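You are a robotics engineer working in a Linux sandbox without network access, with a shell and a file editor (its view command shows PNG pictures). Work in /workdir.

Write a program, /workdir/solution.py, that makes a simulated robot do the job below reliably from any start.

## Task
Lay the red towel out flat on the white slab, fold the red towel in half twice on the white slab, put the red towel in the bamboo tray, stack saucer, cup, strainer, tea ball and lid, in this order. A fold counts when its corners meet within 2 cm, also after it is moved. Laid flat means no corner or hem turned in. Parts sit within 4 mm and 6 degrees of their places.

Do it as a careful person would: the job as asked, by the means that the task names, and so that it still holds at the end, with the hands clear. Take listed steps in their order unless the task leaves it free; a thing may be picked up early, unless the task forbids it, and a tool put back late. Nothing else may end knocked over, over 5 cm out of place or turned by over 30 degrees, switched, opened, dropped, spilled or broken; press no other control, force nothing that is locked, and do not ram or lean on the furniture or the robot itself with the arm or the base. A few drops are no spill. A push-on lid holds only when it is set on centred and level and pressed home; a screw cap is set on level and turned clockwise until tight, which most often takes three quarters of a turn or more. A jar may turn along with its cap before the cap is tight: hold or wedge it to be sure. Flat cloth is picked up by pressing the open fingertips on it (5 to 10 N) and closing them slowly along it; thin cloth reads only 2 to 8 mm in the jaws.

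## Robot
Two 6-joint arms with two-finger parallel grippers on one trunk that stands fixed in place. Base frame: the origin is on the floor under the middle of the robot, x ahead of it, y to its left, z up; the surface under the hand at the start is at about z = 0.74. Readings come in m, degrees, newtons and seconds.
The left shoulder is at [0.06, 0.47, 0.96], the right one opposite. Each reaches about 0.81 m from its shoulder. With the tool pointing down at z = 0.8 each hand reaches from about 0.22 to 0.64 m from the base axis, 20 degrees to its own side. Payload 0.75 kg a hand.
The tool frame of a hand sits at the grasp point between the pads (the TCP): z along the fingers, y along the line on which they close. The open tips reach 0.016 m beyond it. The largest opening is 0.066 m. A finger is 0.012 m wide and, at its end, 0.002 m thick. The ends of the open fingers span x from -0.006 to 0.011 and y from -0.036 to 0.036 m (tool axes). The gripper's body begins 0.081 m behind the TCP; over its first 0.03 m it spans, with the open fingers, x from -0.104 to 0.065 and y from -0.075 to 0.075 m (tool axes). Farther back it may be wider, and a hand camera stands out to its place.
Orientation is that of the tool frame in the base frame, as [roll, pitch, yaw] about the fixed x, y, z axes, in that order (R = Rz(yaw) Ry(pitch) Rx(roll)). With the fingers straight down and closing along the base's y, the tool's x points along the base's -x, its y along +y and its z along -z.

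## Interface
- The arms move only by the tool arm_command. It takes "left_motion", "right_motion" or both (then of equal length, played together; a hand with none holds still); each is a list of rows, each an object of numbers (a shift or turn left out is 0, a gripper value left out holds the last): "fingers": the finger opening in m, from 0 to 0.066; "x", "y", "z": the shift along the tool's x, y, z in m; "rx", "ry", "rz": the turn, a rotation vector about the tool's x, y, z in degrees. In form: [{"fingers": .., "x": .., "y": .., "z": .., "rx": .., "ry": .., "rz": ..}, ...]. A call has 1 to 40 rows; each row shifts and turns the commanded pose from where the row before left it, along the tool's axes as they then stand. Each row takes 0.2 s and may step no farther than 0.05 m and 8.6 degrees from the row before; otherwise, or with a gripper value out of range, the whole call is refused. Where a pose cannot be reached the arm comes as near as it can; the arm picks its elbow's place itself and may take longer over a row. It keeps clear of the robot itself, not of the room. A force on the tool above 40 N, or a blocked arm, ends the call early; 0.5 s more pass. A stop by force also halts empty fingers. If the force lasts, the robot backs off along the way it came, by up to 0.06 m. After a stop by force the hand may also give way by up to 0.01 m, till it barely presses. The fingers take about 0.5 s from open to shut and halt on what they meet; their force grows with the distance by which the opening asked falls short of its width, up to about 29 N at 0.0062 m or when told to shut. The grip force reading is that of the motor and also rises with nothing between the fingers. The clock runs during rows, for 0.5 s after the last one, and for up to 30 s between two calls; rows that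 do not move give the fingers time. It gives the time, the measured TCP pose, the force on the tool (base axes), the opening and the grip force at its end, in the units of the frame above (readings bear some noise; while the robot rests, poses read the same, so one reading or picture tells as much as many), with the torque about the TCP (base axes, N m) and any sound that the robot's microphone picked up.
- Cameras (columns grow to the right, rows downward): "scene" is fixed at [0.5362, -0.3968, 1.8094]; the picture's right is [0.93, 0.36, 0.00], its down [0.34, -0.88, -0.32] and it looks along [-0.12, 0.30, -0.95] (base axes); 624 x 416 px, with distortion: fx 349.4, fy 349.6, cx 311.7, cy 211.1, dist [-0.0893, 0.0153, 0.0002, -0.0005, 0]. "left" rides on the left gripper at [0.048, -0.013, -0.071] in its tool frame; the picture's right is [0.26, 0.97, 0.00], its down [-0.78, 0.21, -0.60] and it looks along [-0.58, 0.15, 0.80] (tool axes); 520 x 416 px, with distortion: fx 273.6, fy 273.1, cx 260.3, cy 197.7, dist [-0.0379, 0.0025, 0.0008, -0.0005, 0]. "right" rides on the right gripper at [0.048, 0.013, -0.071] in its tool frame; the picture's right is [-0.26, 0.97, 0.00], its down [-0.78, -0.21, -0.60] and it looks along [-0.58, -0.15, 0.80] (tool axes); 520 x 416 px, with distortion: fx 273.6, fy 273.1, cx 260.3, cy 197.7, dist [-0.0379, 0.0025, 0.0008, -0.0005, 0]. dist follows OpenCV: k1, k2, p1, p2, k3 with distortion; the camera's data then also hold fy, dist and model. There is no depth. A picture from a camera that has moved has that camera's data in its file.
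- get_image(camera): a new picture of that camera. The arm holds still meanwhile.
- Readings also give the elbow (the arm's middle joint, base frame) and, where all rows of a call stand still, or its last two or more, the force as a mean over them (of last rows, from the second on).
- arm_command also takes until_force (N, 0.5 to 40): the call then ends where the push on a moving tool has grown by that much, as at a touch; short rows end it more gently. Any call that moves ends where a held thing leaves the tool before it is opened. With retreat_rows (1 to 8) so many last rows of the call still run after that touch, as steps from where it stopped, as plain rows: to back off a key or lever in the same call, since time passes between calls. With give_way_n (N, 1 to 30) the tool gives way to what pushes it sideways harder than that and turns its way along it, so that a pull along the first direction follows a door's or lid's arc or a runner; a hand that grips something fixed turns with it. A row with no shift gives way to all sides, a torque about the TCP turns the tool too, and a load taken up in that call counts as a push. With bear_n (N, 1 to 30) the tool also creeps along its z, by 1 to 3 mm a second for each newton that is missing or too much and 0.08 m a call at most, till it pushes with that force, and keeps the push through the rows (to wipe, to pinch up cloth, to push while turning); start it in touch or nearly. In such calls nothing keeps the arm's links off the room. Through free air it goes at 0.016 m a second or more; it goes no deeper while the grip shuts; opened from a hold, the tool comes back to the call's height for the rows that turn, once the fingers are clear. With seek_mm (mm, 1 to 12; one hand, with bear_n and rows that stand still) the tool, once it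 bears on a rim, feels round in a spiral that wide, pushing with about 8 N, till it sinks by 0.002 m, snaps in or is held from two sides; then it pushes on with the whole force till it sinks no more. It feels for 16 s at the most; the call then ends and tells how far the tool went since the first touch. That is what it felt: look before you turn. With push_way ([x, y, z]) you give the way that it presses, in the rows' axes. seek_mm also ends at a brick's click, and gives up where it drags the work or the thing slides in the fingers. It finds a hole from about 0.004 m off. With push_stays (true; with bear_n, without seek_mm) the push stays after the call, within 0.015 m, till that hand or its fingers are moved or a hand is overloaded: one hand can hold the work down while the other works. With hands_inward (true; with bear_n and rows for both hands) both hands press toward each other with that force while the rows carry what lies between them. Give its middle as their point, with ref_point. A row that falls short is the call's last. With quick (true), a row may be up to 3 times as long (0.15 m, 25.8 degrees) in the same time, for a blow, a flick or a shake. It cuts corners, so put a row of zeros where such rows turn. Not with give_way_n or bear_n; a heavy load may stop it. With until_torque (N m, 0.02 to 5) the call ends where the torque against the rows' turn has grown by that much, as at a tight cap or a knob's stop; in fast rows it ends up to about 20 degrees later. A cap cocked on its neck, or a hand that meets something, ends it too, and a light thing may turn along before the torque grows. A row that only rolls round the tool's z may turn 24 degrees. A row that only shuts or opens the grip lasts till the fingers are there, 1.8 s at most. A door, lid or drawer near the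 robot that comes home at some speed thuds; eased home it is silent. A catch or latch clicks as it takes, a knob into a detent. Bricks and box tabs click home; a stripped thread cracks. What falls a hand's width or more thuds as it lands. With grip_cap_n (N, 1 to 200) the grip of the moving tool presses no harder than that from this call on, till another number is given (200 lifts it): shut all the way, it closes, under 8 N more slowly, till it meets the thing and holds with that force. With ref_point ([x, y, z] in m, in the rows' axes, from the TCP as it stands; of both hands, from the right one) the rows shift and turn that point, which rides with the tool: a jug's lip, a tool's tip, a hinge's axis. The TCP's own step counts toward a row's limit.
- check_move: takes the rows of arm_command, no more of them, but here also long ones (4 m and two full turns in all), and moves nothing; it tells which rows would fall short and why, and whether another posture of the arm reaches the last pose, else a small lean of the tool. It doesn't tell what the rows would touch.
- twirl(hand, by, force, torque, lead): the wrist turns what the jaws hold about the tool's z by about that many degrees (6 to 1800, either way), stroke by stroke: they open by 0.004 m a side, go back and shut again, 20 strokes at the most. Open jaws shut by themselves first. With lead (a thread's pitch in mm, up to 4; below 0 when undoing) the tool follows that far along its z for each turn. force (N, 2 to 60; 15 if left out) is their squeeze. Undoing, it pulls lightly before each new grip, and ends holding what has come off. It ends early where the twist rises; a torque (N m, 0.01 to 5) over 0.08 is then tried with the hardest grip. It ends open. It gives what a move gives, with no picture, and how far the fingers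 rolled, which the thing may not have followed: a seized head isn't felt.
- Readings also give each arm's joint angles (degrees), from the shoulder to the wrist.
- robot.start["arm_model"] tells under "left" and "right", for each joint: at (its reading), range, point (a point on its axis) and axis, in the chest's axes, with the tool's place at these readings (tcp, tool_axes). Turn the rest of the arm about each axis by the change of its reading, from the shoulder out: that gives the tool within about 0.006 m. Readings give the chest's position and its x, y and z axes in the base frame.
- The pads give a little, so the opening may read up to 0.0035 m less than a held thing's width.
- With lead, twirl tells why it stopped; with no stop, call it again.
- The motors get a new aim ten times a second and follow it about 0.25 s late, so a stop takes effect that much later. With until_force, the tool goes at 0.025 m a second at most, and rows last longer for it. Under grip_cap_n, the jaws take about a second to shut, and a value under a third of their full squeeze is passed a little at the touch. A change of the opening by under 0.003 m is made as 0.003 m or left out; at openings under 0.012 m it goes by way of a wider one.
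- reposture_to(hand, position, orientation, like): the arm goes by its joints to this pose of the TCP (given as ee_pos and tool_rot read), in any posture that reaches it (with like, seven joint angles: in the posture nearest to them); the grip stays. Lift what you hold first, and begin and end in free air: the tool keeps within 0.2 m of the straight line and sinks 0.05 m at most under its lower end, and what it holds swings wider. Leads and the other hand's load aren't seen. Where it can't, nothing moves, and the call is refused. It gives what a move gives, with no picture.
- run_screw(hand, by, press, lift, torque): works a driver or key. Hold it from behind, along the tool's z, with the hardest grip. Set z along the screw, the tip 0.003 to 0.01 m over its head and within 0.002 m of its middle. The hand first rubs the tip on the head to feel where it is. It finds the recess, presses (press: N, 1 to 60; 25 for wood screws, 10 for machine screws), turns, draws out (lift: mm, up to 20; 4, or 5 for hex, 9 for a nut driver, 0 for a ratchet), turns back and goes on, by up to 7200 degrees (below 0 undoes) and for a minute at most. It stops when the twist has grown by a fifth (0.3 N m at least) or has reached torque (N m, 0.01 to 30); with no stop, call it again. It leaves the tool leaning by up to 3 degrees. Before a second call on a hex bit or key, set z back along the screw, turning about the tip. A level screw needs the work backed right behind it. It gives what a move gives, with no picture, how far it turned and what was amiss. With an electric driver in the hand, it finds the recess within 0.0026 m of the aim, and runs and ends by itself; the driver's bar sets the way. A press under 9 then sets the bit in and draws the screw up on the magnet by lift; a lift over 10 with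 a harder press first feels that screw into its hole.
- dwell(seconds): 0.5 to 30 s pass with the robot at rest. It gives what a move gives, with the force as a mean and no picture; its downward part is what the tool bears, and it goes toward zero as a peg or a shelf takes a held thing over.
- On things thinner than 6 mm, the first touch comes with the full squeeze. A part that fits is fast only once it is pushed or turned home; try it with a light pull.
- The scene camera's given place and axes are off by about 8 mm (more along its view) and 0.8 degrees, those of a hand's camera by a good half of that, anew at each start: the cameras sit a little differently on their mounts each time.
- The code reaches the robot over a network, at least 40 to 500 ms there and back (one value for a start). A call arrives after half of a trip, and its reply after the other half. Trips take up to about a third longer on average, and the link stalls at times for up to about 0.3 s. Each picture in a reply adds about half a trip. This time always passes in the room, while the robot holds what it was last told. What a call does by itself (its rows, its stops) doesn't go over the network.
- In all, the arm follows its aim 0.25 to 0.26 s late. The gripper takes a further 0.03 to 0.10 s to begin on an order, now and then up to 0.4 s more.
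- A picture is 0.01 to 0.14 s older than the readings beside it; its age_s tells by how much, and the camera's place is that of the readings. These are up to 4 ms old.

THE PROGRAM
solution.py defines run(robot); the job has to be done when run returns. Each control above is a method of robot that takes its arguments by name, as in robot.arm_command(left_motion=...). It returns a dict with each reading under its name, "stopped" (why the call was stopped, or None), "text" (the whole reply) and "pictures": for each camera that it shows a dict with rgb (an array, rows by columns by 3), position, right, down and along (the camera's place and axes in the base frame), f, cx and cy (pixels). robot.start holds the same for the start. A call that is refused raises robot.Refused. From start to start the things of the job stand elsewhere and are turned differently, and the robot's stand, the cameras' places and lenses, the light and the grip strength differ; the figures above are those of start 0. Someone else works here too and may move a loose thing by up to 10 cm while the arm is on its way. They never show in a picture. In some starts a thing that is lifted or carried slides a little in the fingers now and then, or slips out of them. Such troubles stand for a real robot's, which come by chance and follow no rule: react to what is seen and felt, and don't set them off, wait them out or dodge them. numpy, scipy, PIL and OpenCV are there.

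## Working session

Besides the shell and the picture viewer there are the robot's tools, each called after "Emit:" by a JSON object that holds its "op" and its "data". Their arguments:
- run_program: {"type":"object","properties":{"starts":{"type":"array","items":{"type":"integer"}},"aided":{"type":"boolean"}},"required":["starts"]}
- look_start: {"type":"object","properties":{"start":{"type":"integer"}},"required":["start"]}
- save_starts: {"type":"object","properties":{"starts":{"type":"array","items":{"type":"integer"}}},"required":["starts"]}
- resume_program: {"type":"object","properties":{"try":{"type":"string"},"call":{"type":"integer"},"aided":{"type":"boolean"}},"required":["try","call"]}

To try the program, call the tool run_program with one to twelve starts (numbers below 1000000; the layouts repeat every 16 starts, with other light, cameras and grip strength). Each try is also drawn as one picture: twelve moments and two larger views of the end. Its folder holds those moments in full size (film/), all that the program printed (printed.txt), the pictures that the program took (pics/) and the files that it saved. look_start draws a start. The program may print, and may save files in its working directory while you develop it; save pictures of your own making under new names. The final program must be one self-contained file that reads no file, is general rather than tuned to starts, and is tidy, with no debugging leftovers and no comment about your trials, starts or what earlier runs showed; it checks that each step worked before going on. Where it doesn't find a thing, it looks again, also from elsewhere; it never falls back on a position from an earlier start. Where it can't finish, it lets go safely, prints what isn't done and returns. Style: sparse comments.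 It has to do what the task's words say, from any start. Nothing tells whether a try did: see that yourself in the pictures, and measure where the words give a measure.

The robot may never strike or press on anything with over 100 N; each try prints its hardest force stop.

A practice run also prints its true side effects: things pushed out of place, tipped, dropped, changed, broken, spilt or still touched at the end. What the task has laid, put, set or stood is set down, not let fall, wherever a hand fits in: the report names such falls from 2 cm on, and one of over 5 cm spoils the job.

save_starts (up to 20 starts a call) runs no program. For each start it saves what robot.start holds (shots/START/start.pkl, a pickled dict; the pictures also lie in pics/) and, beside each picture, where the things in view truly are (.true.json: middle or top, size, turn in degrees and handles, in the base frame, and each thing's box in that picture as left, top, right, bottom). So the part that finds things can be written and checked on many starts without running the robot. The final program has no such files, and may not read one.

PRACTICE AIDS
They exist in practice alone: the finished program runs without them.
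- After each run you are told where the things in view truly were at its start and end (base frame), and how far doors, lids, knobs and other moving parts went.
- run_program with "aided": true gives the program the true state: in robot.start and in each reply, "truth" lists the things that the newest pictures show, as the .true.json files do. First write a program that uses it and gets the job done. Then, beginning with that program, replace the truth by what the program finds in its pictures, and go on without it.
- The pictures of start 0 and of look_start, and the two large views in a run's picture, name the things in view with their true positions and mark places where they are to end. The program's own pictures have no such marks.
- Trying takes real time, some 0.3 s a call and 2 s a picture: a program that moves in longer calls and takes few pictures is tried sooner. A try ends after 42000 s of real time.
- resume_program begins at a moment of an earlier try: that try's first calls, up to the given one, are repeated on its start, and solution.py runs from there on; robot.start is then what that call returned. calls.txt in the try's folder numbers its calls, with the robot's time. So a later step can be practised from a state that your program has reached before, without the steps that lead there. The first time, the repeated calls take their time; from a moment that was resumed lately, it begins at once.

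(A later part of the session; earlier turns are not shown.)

```bash
cd /workdir && cat src/towel.py && cat src/flat.py
```

```text
# ---------------------------------------------------------------- handling the towel

BITE = 0.022        # how far inside a corner the fingers close


def holds(h):
    return 0.0007 < h.gap < 0.016


def other(rig, h):
    return rig.right if h is rig.left else rig.left


def nearer_hand(rig, p):
    return min(rig.hands, key=lambda h: dist(h.shoulder, p))


def nearest_x(rig):
    return max(rig.slab[0] - 0.2, 0.245)


def has_room(rig, points):
    """Whether a hand there keeps clear of the robot's stand and the tea things."""
    return (points[..., 0] > nearest_x(rig) - 0.015) & (points[..., 1] < rig.border - 0.03)


def carry(h, p, tilt=0.0, yaw=None):
    p = np.array(p, float)
    return p, h.lean(p, yaw, tilt)


def draw(rig, path, **options):
    """Moves hands that hold the towel through these poses. Raises Slip if one loses it."""
    for _ in range(3):
        played = rig.go({h: [poses[h] for poses in path] for h in path[0]}, **options)
        if not all(holds(h) for h in path[0]):
            print('   SLIP', [(h.gap, h.tip) for h in path[0]]) #D
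            raise Slip
        if played:
            break
        path = path[int(np.argmin([sum(np.linalg.norm(h.tip - poses[h][0]) for h in poses) for poses in path])):]


def overview(rig):
    top = Top(rig.look(), rig.slab + [0, -0.1, 0.001], 0.56, 0.002)
    if not top.cloth.any():
        raise Trouble('the towel was not found')
    return top


def stand_back(rig):
    """An overview with the hands out of the way. Notes how far the tea things reach onto the slab."""
    park(rig)
    top = overview(rig)
    dark = (top.rgb[..., 0] < 0.6) & top.seen & ~top.shaped(top.cloth, cv2.MORPH_DILATE, 0.012)
    slab = cv2.fillConvexPoly(np.zeros(dark.shape, np.uint8), top.pixels(rectangle(rig.slab, rig.slab_yaw, SLAB, 0)).astype(np.int32), 1)
    patches, count = ndimage.label(top.shaped(dark & (slab > 0), cv2.MORPH_OPEN, 0.014))
    spans = [top.places(np.argwhere(patches == k + 1)[:, ::-1])[:, 1] - rig.slab[1] for k in range(count)]
    rig.border = rig.slab[1] + max(min([0.24] + [y.min() for y in spans if y.max() > 0.235]), 0.12)
    return top


def facing(h, p, distance=0.12):
    """A pose from which the open fingers point at p."""
    tools = [tool(h.bearing(p), tilt) for tilt in sorted(range(-40, 60, 2), key=abs)]
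    R = next((R for R in tools if h.reaches(p - distance * R[:, 2], R, 4)), None)
    if R is None:
        raise Slip
    return p - distance * R[:, 2], R, OPEN


def hover(rig, spots):
    """A close view of each hand's spot."""
    rig.go({h: facing(h, at(p, rig.table)) for h, p in spots.items()})
    return {h: Top(rig.look(h), at(p, rig.table + 0.001), 0.15, 0.001) for h, p in spots.items()}


def pinch(rig, poses, force=1.0):
    """Gathers the cloth with the fingertips on the table, and eases off to shut them."""
    rig.go({h: [(p + 0.05 * UP, R, OPEN), (p + 0.012 * UP, R)] for h, (p, R) in poses.items()})
    rig.settle(poses, 0.002)
    rig.go({h: (p - 0.002 * UP, R) for h, (p, R) in poses.items()}, step=0.005, free=False)
    down = {h: h.aim for h in poses}
    e1 = {h: h.tip - poses[h][0] for h in poses} #D
    for _ in range(3):
        rows = int(max(h.gap for h in poses) / 0.009) + 1
        if rig.send({h: [(h.pushing(down[h], -force * UP), w) for w in [None, *np.linspace(h.gap, 0.014, rows + 1)[1:]]] for h in poses}, free=False):
            break
    for _ in range(3):
        if rig.send({h: [(down[h], 0)] * 2 for h in poses}, free=False):
            break
    for h in poses: print('  pinch', h.name, poses[h][0][:2], 'tilt %.0f' % np.degrees(np.arccos(-poses[h][1][2, 2])), 'down', (e1[h] * 1000).round(1), 'shut', ((h.tip - poses[h][0]) * 1000).round(1), 'gap', h.gap, 't', rig.last['clock']) #D
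    return all(holds(h) for h in poses)


def let_go(rig, hands):
    rig.go({h: [(None, None, max(h.gap, 0.012)), (None, None, max(h.gap, 0.024)), (h.tip + 0.05 * UP,),
                (*carry(h, at(h.tip, max(h.tip[2] + 0.05, rig.table + 0.12))), OPEN)] for h in hands}, step=0.02)


def put_down(rig):
    """Draws what the hands hold down onto the table and lets go."""
    holding = [h for h in rig.hands if holds(h)]
    for hands in [h for h in rig.hands if h not in holding], holding:
        if hands and hands is holding and hands[0].tip[2] > rig.table + 0.04:
            middle = np.mean([h.tip for h in hands], 0)
            end = at([0.3 if middle[0] > 0.42 else 0.5, 0.06 * sum(h.side for h in hands) - 0.02], rig.table + 0.03)
            rig.go({h: (h.tip + end - middle,) for h in hands}, step=0.02, free=False)
        if hands:
            rig.fingers(hands, 0.03)
            rig.go({h: (at(h.tip, max(h.tip[2], rig.table + 0.14)),) for h in hands})
            park(rig, hands)


def slide(rig, start, goal, spots):
    """Moves the towel from start to goal (centre, heading) under fingertips pressed on each hand's spot (ahead, left)."""
    def poses(share, height):
        centre, yaw = (a + share * (b - a) for a, b in zip(start, goal))
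        places = {h: at(centre + ahead * direction(yaw) + left * direction(yaw + 90), rig.table + height) for h, (ahead, left) in spots.items()}
        return {h: (p, h.ease(p, tool(yaw - (start[1] + goal[1]) / 2 - 45 * h.side), 1), 0.03) for h, p in places.items()}

    for height in (0.08, 0.015):
        rig.go(poses(0, height))
    rig.go(poses(0, -0.004), step=0.006, free=False)
    rig.go({h: [poses(share, -0.004)[h] for share in (0.33, 0.67, 1)] for h in spots}, step=0.01, free=False)
    rig.go(poses(1, 0.06), step=0.015)


def pull(rig, sheet, shift):
    """Draws the spread towel along the table by its leading side. Gives it as it lies then."""
    centre, spot = sheet.corners.mean(0), unit(at(shift, 0)) * [0.07, 0.15, 0]
    slide(rig, (centre, 0.0), (centre + shift + 0.008 * unit(shift), 0.0), {nearer_hand(rig, centre + spot + shift): spot[:2]})
    return Sheet(stand_back(rig))


# ---------------------------------------------------------------- laying the towel flat

DIAGONAL = float(np.hypot(LONG, SHORT))


def lane(rig):
    """Where the middle between the hands keeps clear of the tea things."""
    return min(rig.slab[1] - 0.02, rig.border - 0.25, 0.02)


def near_hem(rig):
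    return max(rig.slab[0] - 0.195, 0.275)


def end_of(rig, top, way):
    """The cloth's farthest point that way with room for a hand, and the way into the cloth from there."""
    cloth = top.points
    free = cloth[has_room(rig, cloth)]
    if not len(free):
        raise Slip
    point = free[np.argmax(free @ way)]
    return point, unit(cloth[np.linalg.norm(cloth - point, axis=1) < 0.045].mean(0) - point)


def straddling(rig, h, p, inward):
    """A pose with the fingertips level, on both sides of the line from p inward as nearly as the arm can."""
    p = at(p, rig.table)
    off = wrap(heading(inward) - h.bearing(p), 180)
    for share in np.linspace(1, 0, 10):
        yaw = h.bearing(p) + share * off
        tilt = h.tilt_for(p, yaw)
        if tilt is not None and abs(tilt) <= (20 if share else 46):
            return p, tool(yaw, tilt)
    raise Slip


def take_open_corner(rig, top):
    """Grips a corner that lies open to view. Gives the hand, or None."""
    def handy(c, h):
        return has_room(rig, c.point) and dist(c.point + BITE * c.inward, h.shoulder) < 0.69

    for guess in [c for c in find_corners(top) if handy(c, nearer_hand(rig, c.point))][:3]:
        h = nearer_hand(rig, guess.point)
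        park(rig, [other(rig, h)])
        for c in find_corners(hover(rig, {h: guess.point + BITE * guess.inward})[h]):
            if c.flaw < 1.2 and handy(c, h):
                if pinch(rig, {h: straddling(rig, h, c.point + (BITE + c.ear / 2) * c.inward, c.inward)}):
                    return h
                let_go(rig, [h])
                break


def take_end(rig, h, guess, way):
    """Grips the cloth at its farthest point that way."""
    for bite in (BITE, BITE + 0.01, BITE + 0.02):
        for _ in range(4):
            point, inward = end_of(rig, hover(rig, {h: guess})[h], way)
            guess, moved = point, dist(point, guess)
            if moved < 0.03:
                break
        print('   end', point[:2], from_corner(rig, point)) #D
        if pinch(rig, {h: straddling(rig, h, point + bite * inward, inward)}):
            return
        let_go(rig, [h])
    raise Slip


def take_near_end(rig, top):
    way = unit([-1.0, -0.2, 0])
    point = end_of(rig, top, way)[0]
    h = nearer_hand(rig, point)
    park(rig, [other(rig, h)])
    take_end(rig, h, point, way)
    return h


def take_top_layer(rig, top):
    """A pinch in the middle of folded cloth takes its top layer alone."""
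    middle = top.points[ndimage.distance_transform_edt(top.cloth)[top.cloth].argmax()]
    h, floor = nearer_hand(rig, middle), 0.006 * (rig.slab[1] - middle[1] > 0.33)
    for force in (2.0, 4.0, 6.0):
        if pinch(rig, {h: carry(h, at(middle, rig.table + floor + 0.003))}, force):
            return h
        let_go(rig, [h])
    raise Slip


def hang_length(rig, h):
    """How far the towel hangs down from this hand, as the other hand sees it."""
    watcher = other(rig, h)
    rig.go({watcher: carry(watcher, [0.36, 0.4 * watcher.side, rig.table + 0.24], 35, -100 * watcher.side)})
    view, drops = rig.look(watcher), np.arange(0.1, 0.5, 0.003)
    pixels = view.pixels(h.tip - drops[:, None, None] * UP + np.arange(-0.12, 0.12, 0.003)[:, None] * direction(0))
    red = (redness(sample(view.rgb.astype(np.float32), pixels) / view.white) > 0.25) & view.within(pixels)
    patches, count = ndimage.label(ndimage.binary_dilation(ndimage.binary_opening(red), iterations=3))
    return drops[(patches == 1 + np.bincount(patches.ravel())[1:].argmax()).any(1)].max() if count else 0.3


def trail(rig, h):
    """Lets the towel hang out from the hand, and draws its tail out on the table. Gives its length, the tail's likely place and its way."""
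    near = np.array([nearest_x(rig) + 0.02, min(-0.14 * h.side, rig.border - 0.06), rig.table])
    far = at([near[0] + 0.235, min(near[1] + 0.3 * h.side, rig.border - 0.08)], rig.table)
    draw(rig, [{h: carry(h, p, tilt)} for p, tilt in ((at(h.tip, max(h.tip[2], rig.table + 0.15)), 15),
                                                      (at((h.tip + near) / 2, rig.table + 0.47), 35), (near + 0.49 * UP, 45))])
    length = np.clip(hang_length(rig, h) + 0.02, 0.22, DIAGONAL - BITE)
    print('  hangs %.3f' % length, lowest(rig, h)) #D
    draw(rig, [{h: carry(h, near + share * (far - near) + (length - sunk) * UP, tilt)} for share, sunk, tilt in
               ((0, -0.02, 45), (0.32, 0.025, 40), (0.74, 0.1, 35), (1, 0.18, 30))], step=0.02)
    return length, near + np.interp(length, (0.22, 0.35), (0.55, 0.37)) * (far - near), unit(near - far)


def abreast(rig, x, height, width, tilt):
    return {h: carry(h, [x, lane(rig) + h.side * width / 2, rig.table + height], tilt, -50 * h.side) for h in rig.hands}


def stretch(rig, height, least, most):
    """Draws the towel taut between the hands. Gives their distance."""
    x = nearest_x(rig) + 0.275
    draw(rig, [{h: carry(h, at(h.tip, max(h.tip[2], rig.table + 0.14)), 10) for h in rig.hands}, abreast(rig, x, height, least, 35)], step=0.025)
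    for width in np.arange(least + 0.02, most + 0.001, 0.02):
        draw(rig, [abreast(rig, x, height, width, 35)], step=0.006, free=False)
        if width - dist(rig.left.tip, rig.right.tip) > 0.014:
            break
    print('  taut %.3f' % dist(rig.left.tip, rig.right.tip), held_corners(rig)) #D
    return dist(rig.left.tip, rig.right.tip)


def swing_down(rig, x, height, width):
    """Swings the towel that hangs from this height onto the table so that it trails, and draws it toward the robot up to x."""
    draw(rig, [abreast(rig, x + 0.24, height + rise, width, 35) for rise in (0.015, 0)], rest=4)
    draw(rig, [abreast(rig, x + ahead, height - drop, width, tilt) for ahead, drop, tilt in
               ((0.31, -0.003, 35), (0.375, -0.006, 35), (0.26, 0.055, 30), (0.165, 0.145, 20), (0.115, 0.2, 15))], step=0.15, turn=20, quick=True)
    draw(rig, [abreast(rig, x + ahead, low, width + 0.004, tilt) for ahead, low, tilt in ((0.05, 0.04, 10), (0, 0.013, 3))], step=0.018)


def take_diagonal(rig, h):
    """Hung up by any point, the towel has a corner lowest. The hands take that in turn till they hold a diagonal, and lay it down."""
    for turn in range(6):
        length, tail, way = trail(rig, h)
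        if length < 0.32:
            put_down_at = carry(h, at(h.tip, rig.table + 0.03))
            draw(rig, [{h: put_down_at}])
            let_go(rig, [h])
            tail = end_of(rig, stand_back(rig), way)[0]
            h = nearer_hand(rig, tail - [0, 0.08 * h.side, 0])
            take_end(rig, h, tail, way)
            continue
        take_end(rig, other(rig, h), tail, way)
        width = stretch(rig, 0.27, 0.34 if length > 0.4 else 0.26, 0.44)
        swing_down(rig, nearest_x(rig) + 0.015, 0.265, width - 0.01)
        if width > DIAGONAL - 0.06 - 0.012 * turn:
            return
        let_go(rig, [h])
        park(rig, [h])
        h = other(rig, h)
    raise Slip


def peak_way(h):
    return unit([1.0, 0.6 * h.side, 0])


def take_long_edge(rig):
    """Laid down by its diagonal the towel has two peaks. The stripes tell the upper one, which the hand on its side takes."""
    top = overview(rig)
    middle = at((rig.left.tip + rig.right.tip) / 2, top.origin[2])
    grain = top.grain(middle + np.mgrid[0.05:0.125:0.002, -0.045:0.045:0.002, 0:1].reshape(3, -1).T)[0]
    peaks = {h: end_of(rig, top, peak_way(h))[0] for h in rig.hands}
    h = min(peaks, key=lambda h: abs(wrap(grain - heading(peaks[h] - other(rig, h).tip), 90)))
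    let_go(rig, [h])
    take_end(rig, h, peaks[h], peak_way(h))


def lay_out(rig):
    swing_down(rig, near_hem(rig) + 0.025, 0.297, stretch(rig, 0.33, 0.28, 0.38) - 0.011)
    let_go(rig, rig.hands)


def sweep(rig, h, origin, yaw, pin, path, gap):
    """One hand holds the towel down at pin while this one's fingertips graze it along the same threads.

    Places are (way from origin toward yaw, way to this hand's side, height)."""
    holder = other(rig, h)

    def pose(hand, place, lift=0.0):
        p = at(origin + place[0] * direction(yaw) + place[1] * direction(yaw + 90 * h.side), rig.table + place[2] + lift)
        p[:2] = max(p[0], 0.272), min(p[1], rig.border - 0.035)
        if hand is holder:
            return p, hand.lean(p, 0.3 * hand.bearing(p) - 63 * hand.side, 30), gap if pin[0] == 0 else 0.036
        along_hem = path[0][0] == path[1][0]
        R = tool(yaw - 90 * h.side, np.interp(place[1], (0.04, 0.19), (25, -10))) if along_hem else tool(yaw + 25 * h.side)
        return p, h.ease(p, R, 2), gap

    rig.go({holder: pose(holder, pin, 0.08), h: pose(h, path[0], 0.08)})
    rig.go({holder: pose(holder, pin), h: pose(h, path[0], 0.012)}, step=0.014, free=False)
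    rig.go({holder: pose(holder, pin)}, rest=1, press=9)
    rig.go({h: [pose(h, place) for place in path]}, step=0.012, free=False)
    print('  swept', h.name, len(path), ((holder.tip - pose(holder, pin)[0]) * 1000).round(1), ((h.tip - h.goal[0]) * 1000).round(1)) #D
    rig.go({holder: pose(holder, pin, 0.08), h: pose(h, path[-1], 0.08)})


def sweep_out(rig, sheet, k, height):
    """Sweeps along the long hem over corner k, out over the left (4) or right side (5), or out over the near hem (6)."""
    print('  HEM', k) #D
    if k < 4:
        side = 3 if k in (0, 3) else 1
        (middle, way), inside, end = sheet.lines[side], 0.026 * (2 - side), LONG / 2 + max(sheet.lack[side], 0) / 2 + 0.01
        if side == 1:
            middle, way = sheet.lines[3][0] - sheet.depth * direction(heading(sheet.lines[3][1]) - 90), sheet.lines[3][1]
        sweep(rig, rig.hands[k // 2], middle, heading(way) - 90, (inside, -0.13, 0), [(inside, 0.02 * side, height), (inside, end, height)], 0.036)
    elif k < 6:
        sweep(rig, rig.hands[k - 4], sheet.middle, sheet.yaw, (0, -0.12, 0), [(0, 0.06, height), (0, LONG / 2 + sheet.waist[1] / 2, height)], OPEN)
    else:
        (middle, way), start = sheet.lines[3], min(2 * (SHORT - sheet.depth) + 0.028, 0.09)
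        sweep(rig, other(rig, nearer_hand(rig, middle)), middle, heading(way) - 90, (-0.026, -0.012, 0), [(start - SHORT, 0, height), (0.005 - SHORT, 0, height)], 0.06)


def close_corners(rig, sheet):
    """Where the corners lie as seen from close by, and which of them are turned in."""
    points, turned_in = sheet.corners.copy(), np.ones(4, bool)
    for pair in ((0, 2), (1, 3)):
        tops = hover(rig, {h: points[k] + 0.015 * unit(points.mean(0) - points[k]) for h, k in zip(rig.hands, pair)})
        for h, k in zip(rig.hands, pair):
            c = next((c for c in find_corners(tops[h]) if dist(c.point, points[k]) < 0.035 and c.flaws[0] < 1.3), None)
            print('   corner', k, c and (round(c.ear * 1000, 1), c.flaws.round(1), from_corner(rig, c.point))) #D
            if c:
                points[k], turned_in[k] = c.point, c.ear > (0.011 if k in (1, 2) else 0.007)
    return points, turned_in


def square_up(rig, sheet):
    """Slides the towel to where both hands can work on it. Gives it as it lies then."""
    middle, yaw, _ = edge_between(*sheet.corners[[0, 3]])
    goal = at([near_hem(rig) + SHORT, lane(rig)], middle[2])
    if abs(yaw) > 11:
        slide(rig, (middle, yaw), (goal, 0.0), {h: (-0.11, 0.13 * h.side) for h in rig.hands})
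        return Sheet(stand_back(rig))
    return pull(rig, sheet, goal - middle) if dist(middle, goal) > 0.035 else sheet


def onto_slab(rig, sheet):
    if abs(sheet.yaw) > 11 or abs(sheet.middle[0] - near_hem(rig) - SHORT / 2) > 0.035:
        sheet = square_up(rig, sheet)
    for _ in range(2):
        spots = (sheet.corners - rig.slab) @ about_z(rig.slab_yaw)
        room = at(np.array(SLAB) / 2 - 0.004, 1)
        shift = np.maximum(-room - spots.min(0), 0) + np.minimum(room - spots.max(0), 0)
        shift[1] = min(shift[1], rig.border - 0.015 - sheet.corners[:, 1].max())
        if np.linalg.norm(shift) > 0.007:
            sheet = pull(rig, sheet, shift)
    return sheet


def smooth(rig):
    """Sweeps out the worst corner or side, ever closer to the table, for as long as that helps. Gives the flat towel's corners."""
    before, vain, last = np.full(7, np.inf), np.zeros(7, int), None
    for steps_left in range(11, -1, -1):
        sheet = Sheet(stand_back(rig))
        if sheet.share < 0.7 or abs(sheet.lack[3]) > 0.09:
            break
        sheet = onto_slab(rig, sheet) if sheet.share > 0.955 else square_up(rig, sheet)
        flaws = np.maximum(sheet.lack, 0) + 0.5 * sheet.dents
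        faults = np.r_[flaws + np.roll(flaws, 1) + 0.001 * np.maximum(sheet.angles - 105, 0), [2 * sheet.waist[1]] * 2, 8 * (SHORT - 0.006 - sheet.depth)]
        if sheet.share > 0.955 and sheet.lack.max() < 0.025 and sheet.dents.max() < 0.02:
            points, turned_in = close_corners(rig, sheet)
            short = np.tile([SHORT, LONG], 2) - np.linalg.norm(points - np.roll(points, -1, 0), axis=1)
            print('   short', (short * 1000).round()) #D
            if not turned_in.any() and max(*short, *sheet.waist) < 0.013 and sheet.dents.max() < 0.016:
                return points
            faults[:4] += 0.06 * turned_in
        if last is not None:
            vain[last] += faults[last] > 0.8 * before[last]
        worth = faults * [0.7, 1, 1, 0.7, 1, 1, 1] * (vain < [2, 2, 2, 2, 1, 1, 2]) * 0.7 ** vain
        last, before = int(worth.argmax()), faults
        if worth[last] < 0.45 * faults.max() or not steps_left:
            break
        sweep_out(rig, sheet, last, 0.0008 if vain[last] else 0.002)
    raise Slip


def flatten(rig, folded):
    top = stand_back(rig)
    if Sheet(top).share < 0.9 or not folded:
        take_diagonal(rig, take_open_corner(rig, top) or take_near_end(rig, top) if not folded else take_top_layer(rig, top))
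        take_long_edge(rig)
        lay_out(rig)
    return smooth(rig)
```

```bash
cd /workdir && cat src/cloth.py && cat src/dev.py && cat src/tray.py && cat src/e54.py
```

```text
# ---------------------------------------------------------------- seeing the towel

LONG, SHORT = 0.39, 0.27


def redness(rgb):
    r, g, b = np.moveaxis(rgb, -1, 0)
    return (r - g - 1.35 * np.maximum(g - b, 0)) / (r + 0.08)


class Top:
    """What a view shows of a level square, as seen from above: rows run along x, columns along y."""

    def __init__(self, view, centre, half, step):
        self.view, self.step, self.origin = view, step, np.asarray(centre, float) - [half, half, 0]
        n = int(2 * half / step)
        pixels = view.pixels(self.places(np.stack(np.meshgrid(np.arange(n), np.arange(n)), -1))).astype(np.float32)
        self.rgb = cv2.remap(view.rgb, pixels, None, cv2.INTER_LINEAR).astype(np.float32) / view.white
        self.seen = cv2.remap(view.clear, pixels, None, cv2.INTER_NEAREST) > 0

    @cached_property
    def open(self):
        return self.shaped(self.seen, cv2.MORPH_ERODE, 0.008)

    @cached_property
    def red(self):
        return redness(self.rgb)

    @cached_property
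    def cloth(self):
        pink = self.shaped((self.red > 0.075) & (self.rgb[..., 0] - self.rgb[..., 1] > 0.03) & self.seen, cv2.MORPH_OPEN, 0.002)
        red = self.shaped(pink & (self.red > 0.3), cv2.MORPH_OPEN, 0.004)
        return ndimage.binary_fill_holes(ndimage.binary_propagation(red, mask=self.shaped(pink, cv2.MORPH_CLOSE, 0.012)))

    @cached_property
    def points(self):
        return self.places(np.argwhere(self.cloth)[:, ::-1])

    @cached_property
    def rim(self):
        """Points of the cloth's outline where it is in plain view, and the ways into the cloth from them."""
        pieces = [np.zeros((2, 0, 3))]
        for line in self.outlines():
            inward = np.cross(UP, np.roll(line, -5, 0) - np.roll(line, 5, 0)) / 0.01
            pieces.append(np.array([line, inward])[:, self.value(self.open, line) > 0.99])
        return np.concatenate(pieces, 1)

    def shaped(self, mask, how, width):
        n = int(width / self.step) | 1
        disc = cv2.getStructuringElement(cv2.MORPH_ELLIPSE, (n, n))
        return cv2.morphologyEx(mask.astype(np.uint8), how, disc, borderType=cv2.BORDER_CONSTANT, borderValue=0) > 0

    def places(self, pixels):
        pixels = np.asarray(pixels, float)
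        return self.origin + self.step * np.stack([pixels[..., 1], pixels[..., 0], 0 * pixels[..., 0]], -1)

    def pixels(self, places):
        return (np.asarray(places, float) - self.origin)[..., 1::-1] / self.step

    def value(self, image, places):
        return sample(image.astype(np.float32), self.pixels(places))

    def outlines(self):
        """Of each piece of cloth, counter-clockwise, a point a millimetre."""
        for line in cv2.findContours(self.cloth.astype(np.uint8), cv2.RETR_EXTERNAL, cv2.CHAIN_APPROX_NONE)[0]:
            if cv2.contourArea(line) * self.step ** 2 > 5e-4:
                line = self.places(ndimage.gaussian_filter1d(line[:, 0].astype(float), 0.8, axis=0, mode='wrap'))
                line = np.r_[line, line[:1]]
                way = np.r_[0, np.cumsum(np.linalg.norm(np.diff(line, axis=0), axis=1))]
                yield np.array([np.interp(np.arange(0, way[-1], 0.001), way, k) for k in line.T]).T

    def grain(self, places):
        """Heading of the stripes there, up to a quarter turn, and how clear it is."""
        smooth = cv2.GaussianBlur(self.red, (0, 0), 0.0008 / self.step)
        slope = self.value(cv2.Sobel(smooth, -1, 0, 1), places) + 1j * self.value(cv2.Sobel(smooth, -1, 1, 0), places)
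        total = np.sum(slope ** 4 / (np.abs(slope) ** 2 + 1e-9))
        return np.degrees(np.angle(total)) / 4, abs(total) / (np.sum(np.abs(slope) ** 2) + 1e-9)


def angles_of(line, span):
    """The inner angle at each point of an outline, between the points that many before and after it."""
    ahead, behind = np.roll(line, -span, 0) - line, np.roll(line, span, 0) - line
    return np.degrees(np.arctan2(np.cross(ahead, behind)[:, 2], np.sum(ahead * behind, 1))) % 360


def straight(points):
    """Middle and direction of the line through the points, and how far they stray from it."""
    middle = points.mean(0)
    way = np.linalg.svd(points - middle)[2][0]
    way *= np.sign(way @ (points[-1] - points[0]))
    return middle, way, float(np.sqrt(np.mean(np.cross(points - middle, way)[:, 2] ** 2)))


class Corner:
    """Where two straight edges of the outline meet. flaw is under 1 for a corner of the towel; ear is how much of its tip is missing."""

    def __init__(self, top, line, k):
        legs = [line[(k + s * np.arange(16, 46)) % len(line)] for s in (1, -1)]
        legs = [leg[top.value(top.open, leg) > 0.99] for leg in legs]
        self.flaw, self.point = np.inf, line[k]
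        if min(map(len, legs)) < 12:
            return
        (p, a, bent_a), (q, b, bent_b) = map(straight, legs)
        self.point = p + a * np.cross(q - p, b)[2] / (np.cross(a, b)[2] + 1e-9)
        self.edges, self.inward = (a, b), unit(a + b)
        self.ear = float(np.linalg.norm(line - self.point, axis=1).min())
        steps = np.arange(0.008, 0.05, 0.001)
        inside = self.point + steps[:, None, None] * a + steps[:, None] * b
        grain, clear = top.grain(inside[top.value(top.cloth & top.open, inside) > 0.99])
        self.flaws = np.array([abs(np.degrees(np.arccos(np.clip(a @ b, -1, 1))) - 90) / 20, max(bent_a, bent_b) / 0.002, self.ear / 0.022,
                               abs(wrap(grain - heading(self.inward) - 45, 90)) / 14, (1 - clear) / 0.7])
        self.flaw = float(self.flaws.max() + 0.1 * self.flaws.sum()) / 1.3


def find_corners(top):
    found = []
    for line in top.outlines():
        angle = angles_of(line, 28)
        peaks = (angle < 135) & (angle == ndimage.minimum_filter1d(angle, 35, mode='wrap')) & (top.value(top.open, line) > 0.99)
        found += [Corner(top, line, k) for k in np.nonzero(peaks)[0]]
    return sorted((c for c in found if c.flaw < 3), key=lambda c: c.flaw)


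def box_of(top):
    """Corners of the least rectangle round the cloth, counter-clockwise."""
    box = np.array([at(p, top.origin[2]) for p in cv2.boxPoints(cv2.minAreaRect(top.points[:, :2].astype(np.float32)))])
    return box if np.cross(box[1] - box[0], box[2] - box[1])[2] > 0 else box[::-1]


class Sheet:
    """The cloth as a four-cornered shape of this size (across, along the heading about yaw).

    Corners run counter-clockwise from the far left one, and each side follows its corner.
    lack is what each side falls short of its length, waist the same between the sides (along, across); depth runs through the middle."""

    def __init__(self, top, size=(LONG, SHORT), yaw=0.0):
        line, box = max(top.outlines(), key=len), box_of(top)
        self.share = len(top.points) * top.step ** 2 / np.prod(size)
        self.yaw = yaw + wrap(heading(box[1] - box[0]) - yaw, 90)
        ends = [int(np.argmax(line @ direction(self.yaw + turn))) for turn in (45, 135, 225, 315)]
        sides = [np.roll(line, -a, 0)[:(b - a) % len(line) + 1] - line[a] for a, b in zip(ends, np.roll(ends, -1))]
        self.corners, self.angles = line[ends], ndimage.minimum_filter1d(angles_of(line, 20), 9, mode='wrap')[ends]
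        self.lack = np.tile(size[::-1], 2) - [np.linalg.norm(side[-1]) for side in sides]
        self.dents = np.array([np.abs(np.cross(side, unit(side[-1]))[:, 2]).max() for side in sides])
        self.lines = [straight(start + side[len(side) // 6:len(side) - len(side) // 6])[:2] for start, side in zip(self.corners, sides)]
        self.waist = [size[1 - k] - abs((self.lines[1 - k][0] - self.lines[3 - k][0]) @ direction(self.yaw + 90 * k)) for k in (0, 1)]
        far = line - self.lines[3][0]
        self.depth = np.cross(self.lines[3][1], far)[np.abs(far @ self.lines[3][1]) < 0.03, 2].max(initial=0)
        k = int(size[0] > size[1])
        self.yaw = yaw + wrap(heading(self.lines[k][1] - self.lines[k + 2][1]) - yaw, 90)
        self.middle = at(sum((self.lines[1 - k][0] + self.lines[3 - k][0]) @ way / 2 * way for k in (0, 1) for way in [direction(self.yaw + 90 * k)]), line[0, 2])
        along, across = (line @ about_z(np.radians(self.yaw))).T[:2]
        self.excess = np.array([[np.ptp(a[np.abs(b - spot) < 0.008]) - length for spot in np.linspace(b.max() - 0.022, b.min() + 0.022, 4)]
                                for a, b, length in ((along, across, size[1]), (across, along, size[0]))])
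        print('   sheet %.3f yaw %.0f' % (self.share, self.yaw), self.angles.round(), (self.lack * 1000).round(), (self.dents * 1000).round(), (np.array(self.waist) * 1000).round(), round(self.depth * 1000)) #D


def edge_between(left, right):
    """Middle, heading into the cloth and width."""
    return (left + right) / 2, heading(left - right) - 90, dist(left, right)

import pickle
np.set_printoptions(precision=4, suppress=True, linewidth=200)
LOG, MOVES = [], []
def truth(rig, name='red towel', reply=None):
    for t in (reply or rig.last).get('truth') or []:
        if t['name'] == name: return t
import sys
_look = Rig.look
def look(self, hand=None, tag=None):
    if tag is None:
        f, names = sys._getframe(1), []
        while f and len(names) < 8:
            if not f.f_code.co_name.startswith('<'): names.append(f.f_code.co_name)
            f = f.f_back
        tag = next(n for n in names if n not in ('overview', 'stand_back', 'hover', 'see_end', 'look_past'))
    else: names = ['']
    v = _look(self, hand); LOG[-1].update(p=v.p, R=v.R, tag=tag, table=self.table)
    if names[0] == 'overview': tell(self, '%s #%d' % (tag, len(LOG) - 1))
    return v
Rig.look = look
def picture(self, cam):
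    self.seen = self.robot.get_image(camera=cam); pic = self.seen['pictures'][cam]
    LOG.append(dict(tag='', cam=cam, pic=dict(pic, rgb=cv2.imencode('.jpg', pic['rgb'], [cv2.IMWRITE_JPEG_QUALITY, 93, cv2.IMWRITE_JPEG_SAMPLING_FACTOR, cv2.IMWRITE_JPEG_SAMPLING_FACTOR_444])[1]), truth=self.seen.get('truth'), q={h.name: h.q.copy() for h in self.hands}, gap={h.name: h.gap for h in self.hands}, off={h.name: h.offset.copy() for h in self.hands}, clock=self.last['clock'], call=len(MOVES)))
    return pic
Rig.picture = picture
_send = Rig.send
def send(self, tracks, **o):
    n = len(next(iter(tracks.values())))
    least = min(space(*(h.balls(*h.forward((tracks[h][k][0] if h in tracks else h.q) + h.offset), (tracks[h][k][1] if h in tracks else None) or h.gap) for h in self.hands)) for k in range(n - 1, -1, -2))
    if least < 0.012: print('!! hands %.0f mm apart' % (least * 1000), self.last['clock'])
    ok = _send(self, tracks, **o)
    MOVES.append({h.name: dict(aim=h.aim.copy(), goal=h.goal[0], order=h.order.copy(), q=h.q.copy(), F=h.force.copy(), gap=h.gap, moved=h in tracks, tip=h.tip) for h in self.hands} | dict(ok=ok, stopped=self.last['stopped'], clock=self.last['clock'], text=self.last['text'], n=len(next(iter(tracks.values()))), o=o))
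    if not ok and not o.get('until_force') and 'held thing' not in str(self.last['stopped']): print('!! call not played', self.last['clock'], self.last['stopped'], [l for l in self.last['text'].split('\n') if 'short' in l])
    return ok
Rig.send = send
def state(rig, tag, h=None):
    s = '%-8s t=%.0f ' % (tag, rig.last['clock'])
    for k in ([h] if h else rig.hands):
        s += '%s %s gap %.4f F %s | ' % (k.name[0], k.tip, k.gap, k.force)
    print(s)
def towel(rig, tag, show=True):
    rig.look(None, tag)
    t = truth(rig, reply=rig.seen)
    if t and show: print('  towel', tag, t['own_corners'], t['lies_open'], t['top_z'], {k: v for k, v in t.items() if k not in ('name', 'centre', 'corners', 'own_corners', 'lies_open', 'top_z', 'box')} or '')
    return t
def save(**extra):
    pickle.dump(dict(pics=LOG, moves=MOVES, **extra), open('log.pkl', 'wb'))

def mine(rig, p):
    s = np.array(truth(rig, 'white slab', rig.start0)['top'])
    return (np.array(p) - s) @ about_z(rig.slab_yaw).T + rig.slab
def corners_now(rig, tag, show=True):
    t = towel(rig, tag, False); c = mine(rig, t['own_corners'])
    if show: print('  towel', tag, (c * 1000).round().astype(int).tolist(), t['lies_open'], t['top_z'])
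    return c
def keep(rig):
    return dict(border=rig.border, table=rig.table, slab=rig.slab, slab_yaw=rig.slab_yaw, scene=rig.scene, hands={h.name: (h.offset, h.shift, h.mount, h.fingers) for h in rig.hands},
                white={h.name if h else 'scene': w for h, w in rig.white.items()})
def resume(rig, run):
    if len(run) == 3:
        import glob
        key = lambda st: np.round(st['pictures']['scene']['position'] if 'scene' in st.get('pictures', {}) else rig.robot.get_image(camera='scene')['pictures']['scene']['position'], 4).tolist()
        me = key({})
        run = next(d.split('/')[-2] for d in glob.glob(f'/workdir/runs/{run}_start*/log.pkl') if key(pickle.load(open(d, 'rb'))['start0']) == me)
    S = pickle.load(open(f'/workdir/runs/{run}/log.pkl', 'rb'))
    rig.start0 = S.get('start0', S['start']); S = S['state']
    rig.table, rig.slab, rig.slab_yaw, rig.scene = S['table'], S['slab'], S['slab_yaw'], S['scene']
    rig.white = {None: S['white']['scene']}; rig.border = S.get('border') or rig.slab[1] + 0.24
    for h in rig.hands:
        h.offset, h.shift, h.mount, h.fingers = S['hands'][h.name]; rig.white[h] = S['white'][h.name]

def run(robot):
    dog = threading.Timer(float(open('/workdir/dog.txt').read()), lambda: (save(start=robot.start, start0=rig.start0, state=keep(rig)), os._exit(3))); dog.daemon = True; dog.start()
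    rig = Rig(robot); rig.start0 = robot.start
    try: job(rig)
    except Trouble as e: print('TROUBLE', e)
    finally: save(start=robot.start, start0=rig.start0, state=keep(rig))

def variant():
    lines = open('/workdir/variant.txt').read().strip().split('\n')
    open('/workdir/variant.txt', 'w').write('\n'.join(lines[1:]) + '\n')
    print('VARIANT', lines[0]); return eval(lines[0])
def spreadof(rig, tag):
    t = towel(rig, tag, False); c = mine(rig, t['own_corners'])
    d = max(dist(a, b) for a in c for b in c)
    print('  %s spread %.0f' % (tag, d * 1000), ((c - at(c.mean(0), rig.table)) * 1000).round().astype(int).tolist(), 'at', c.mean(0)[:2].round(3), t['lies_open'], t['top_z'])
    return c, mine(rig, t['corners'])
def press_open(rig, hands, to=0.064, force=3):
    down = {h: h.aim for h in hands}
    rig.send({h: [(h.pushing(-force * UP), o) for o in np.linspace(0, to, int(to / 0.008) + 1)] for h in hands}, free=False)
    for h in hands: h.aim = down[h]
    rig.go({h: (h.goal[0] + 0.05 * UP,) for h in hands}, step=0.015)
def audit(rig, path, gap=0.01):
    L, R = rig.hands
    print('  audit', [('' if all(h.reaches(*p[h][:2], 1) for h in p) else 'X', round(space(*(h.balls(*p[h][:2], gap) for h in rig.hands)) * 1000),
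          round(min((b[0][:, 2] - b[1])[:14].min() - rig.table for b in (h.balls(*p[h][:2], gap) for h in rig.hands)) * 1000)) for p in path])
    return path
def true_tray(rig):
    rig.look(None, 'tray'); t = truth(rig, 'towel tray', rig.seen)
    return at(mine(rig, t['top']), rig.table), wrap(t['yaw'] + 90 + np.degrees(rig.slab_yaw), 180)
def off_truth(rig, part, foot, axis):
    t = truth(rig, {'saucer': 'green saucer', 'cup': 'green tea cup', 'strainer': 'tea strainer', 'tea ball': 'pressed tea ball', 'lid': 'green cup lid'}[part.name], rig.seen)
    return '' if not t else 'T%s t%d' % (((foot + axis * part.height / 2 - mine(rig, t['centre'])) * 1000).round(1), t['tilt'])
def tea_report(rig):
    T = {t['name']: t for d in LOG for t in d['truth'] or []}
    c = [np.array(T[n]['centre']) for n in ('green saucer', 'green tea cup', 'tea strainer', 'pressed tea ball', 'green cup lid')]
    print('TEA', [('%.1f' % (dist(c[a], c[b]) * 1000), '%.0f' % ((c[a][2] - c[b][2]) * 1000)) for a, b in ((1, 0), (2, 1), (3, 2), (4, 2))], rig.last['clock'])
import builtins, io
_out = open('mine.txt', 'w')
def print(*a, **k):
    builtins.print(*a, **k, file=_out); _out.flush()
    if str(a[0]).startswith(('TEA', 'TROUBLE', 'RESULT')): builtins.print(*a, **k)
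def tell(rig, tag):
    t = truth(rig, reply=rig.seen)
    if t: print('  [%s t=%.0f]' % (tag, rig.last['clock']), ((mine(rig, t['own_corners']) - rig.table * UP) * 1000).round().astype(int).tolist(), 'open', t['lies_open'], 'top', t['top_z'])
    return t

def from_corner(rig, p):
    t = truth(rig, reply=rig.seen)
    if not t: return ''
    d = np.linalg.norm(mine(rig, t['own_corners']) - p, axis=1); return 'T c%d %.0f' % (d.argmin(), d.min() * 1000)
def held_corners(rig):
    if not rig.robot.start.get('truth'): return ''
    rig.look(None, 'taut'); return [from_corner(rig, h.tip) for h in rig.hands]
import threading, os
def layers(rig, tag, origin, yaw, fresh=True):
    if not rig.robot.start.get('truth') and not rig.seen.get('truth'): return
    if fresh: rig.look(None, tag)
    t = truth(rig, reply=rig.seen)
    if not t: return print('  ', tag, 'hidden')
    c = mine(rig, t['own_corners']); A = np.array([direction(yaw), direction(yaw + 90), UP]).T
    f = lambda p: ((p - at(origin, rig.table)) @ A * 1000).round().astype(int).tolist()
    d = lambda a, b: round(np.linalg.norm(c[a] - c[b]) * 1000)
    print(tag, 't=%.0f' % rig.last['clock'], 'pairs', d(0, 1), d(2, 3), 'cross', d(0, 3), d(1, 2), 'all', max(d(a, b) for a in range(4) for b in range(4)), f(c), *(['hands', f(rig.left.tip), f(rig.right.tip), rig.left.gap, rig.right.gap] if fresh else []))
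    return max(v for v in (d(0, 1), d(2, 3), d(0, 3), d(1, 2), 1) if v < 300)
def close_look(rig, tag, middle, yaw, width):
    spots = {h: at(middle + 0.015 * direction(yaw) + h.side * max(width / 2, 0.1) * direction(yaw + 90), rig.table + 0.09) for h in rig.hands}
    rig.go({h: (h.goal[0], h.ease(h.goal[0], tool(yaw)), OPEN) for h in rig.hands}, turn=7)
    rig.go({h: (p, h.ease(p, tool(yaw)), OPEN) for h, p in spots.items()}, rest=1)
    for h in rig.hands: rig.look(h, tag)
def pile(rig, tag, yaw, fresh=True):
    if not rig.robot.start.get('truth') and not rig.seen.get('truth'): return
    if fresh: rig.look(None, tag)
    t = truth(rig, reply=rig.seen)
    if t:
        c = mine(rig, t['own_corners']); layers(rig, tag, c.mean(0), yaw, False); print('      at', (c.mean(0)[:2] * 1000).round(), 'top', t['top_z'], 'gap', rig.right.gap)
def lowest(rig, h):
    t = truth(rig, reply=rig.seen)
    return t and 'T %.3f' % (h.tip[2] - mine(rig, t['own_corners'])[:, 2].min())
def sides(rig, sheet):
    if dist(*sheet.corners[[0, 3]]) < 0.3: return
    ps = {h: (sheet.corners[k], tool(-90 * h.side + 20 * h.side, 35)) for h, k in zip(rig.hands, (0, 3))}
    rig.go({h: (p - 0.06 * R[:, 2] + 0.02 * UP, h.ease(p, R), OPEN) for h, (p, R) in ps.items() if h is rig.right})
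    rig.look(rig.right, 'side')

import traceback
LIMIT = 9e9
def failed(rig):
    print('FAILED', repr(sys.exc_info()[1]), [l.split(' in ')[-1] + l.split(',')[1][5:] for l in traceback.format_exc().split('\n') if 'File' in l][1:], rig.last['clock'])


# ---------------------------------------------------------------- the tray

TRAY, WALL = (0.26, 0.2), 0.007


def find_box(top, mask, size):
    """Centre and heading of the rectangle of this size that mask fills best, and how well (1 at most)."""
    n = len(mask)
    inner = tuple(int(round(s / top.step)) | 1 for s in size[::-1])
    outer = tuple(s + 2 * int(0.012 / top.step) for s in inner)
    best = (-1.0, None, 0.0)
    for steps in (np.arange(-88.0, 90, 4), np.arange(-3, 3.1, 0.5)):
        for yaw in best[2] + steps:
            M = cv2.getRotationMatrix2D((n / 2, n / 2), -yaw, 1)
            level = cv2.warpAffine(mask.astype(np.float32), M, (n, n))
            a, b = (cv2.boxFilter(level, -1, k, normalize=False, borderType=cv2.BORDER_CONSTANT) for k in (inner, outer))
            score = a / np.prod(inner) - 0.5 * (b - a) / (np.prod(outer) - np.prod(inner))
            if score.max() > best[0]:
                spot = np.argwhere(score > score.max() - 0.005).mean(0)
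                best = (score.max(), top.places(cv2.invertAffineTransform(M) @ [spot[1], spot[0], 1]), yaw)
    return best[1], wrap(best[2] + 30, 180) - 30, best[0]


def tray_in(view, around):
    top = Top(view, around + 0.018 * UP, 0.4, 0.003)
    wood = top.seen & bamboo(cv2.GaussianBlur(top.rgb, (0, 0), 1))
    filled = ndimage.binary_fill_holes(top.shaped(wood | top.cloth, cv2.MORPH_CLOSE, 0.012))
    filled &= ndimage.distance_transform_edt(~top.shaped(wood, cv2.MORPH_OPEN, 0.009)) * top.step < 0.09
    centre, yaw, fit = find_box(top, np.where(top.seen, filled * (1 - 0.3 * top.cloth), 0.4), TRAY)
    print('   tray', centre, yaw, round(fit, 2)) #D
    return (at(centre, around[2]), yaw) if fit > 0.55 else None


def find_tray(rig):
    """Centre of the tray and heading of its long side."""
    h, beside = rig.right, rig.slab - [0, 0.38, 0]
    rough = tray_in(rig.look(), beside)
    spots = [rough[0] if rough else beside, beside + [0.1, -0.12, 0], beside + [0, 0.15, 0]]
    for _ in range(6):
        spot = spots.pop(0)
        rig.go({h: (*carry(h, spot + [-0.08, 0, 0.33], 0, 0), OPEN)}, rest=1)
        found = tray_in(rig.look(h), spot)
        if found and dist(found[0], spot) < 0.04:
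            return found
        spots = [found[0]] + spots if found else spots + [spot]
    raise Trouble('the tray was not found')


def slide_tray(rig, goal, within):
    """Draws the tray by the middle of its right rim to goal (centre, heading). Gives where it took it from."""
    h, first = rig.right, None
    for _ in range(5):
        now = find_tray(rig)
        if dist(now[0], goal[0]) < within and abs(now[1] - goal[1]) < 6:
            return first or now
        stages = [[a + share * (b - a) for a, b in zip(now, goal)] for share in np.linspace(0, 1, 5)]
        (p, R), *path = [(c - (TRAY[1] - WALL) / 2 * direction(yaw + 90) + 0.011 * UP, tool(yaw)) for c, yaw in stages]
        rig.go({h: [(p + 0.1 * UP, R, 0.036), (p + 0.03 * UP,)]})
        rig.settle([h], 0.003)
        rig.go({h: (p,)}, step=0.012, free=False)
        rig.fingers([h], 0)
        if 0.003 < h.gap < 0.012:
            first = first or now
            rig.go({h: [(p + 0.002 * UP, R) for p, R in path]}, step=0.02, turn=4, free=False)
        rig.fingers([h], 0.024)
        rig.go({h: (h.goal[0] + 0.1 * UP,)})
    raise Trouble('the tray could not be moved')


def aside(rig):
    """The tray's place while the towel is worked on."""
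    return np.array([rig.slab[0] + 0.01, min(-0.52, rig.slab[1] - 0.48), rig.table]), TOWARD

LIMIT = 330
def job(rig):
    survey(rig); park(rig)
    home = slide_tray(rig, aside(rig), 0.02)
    put_towel_away(rig)
    slide_tray(rig, home, 0.012); stand_back(rig)
    layers(rig, 'RESULT', home[0], home[1], False)
```

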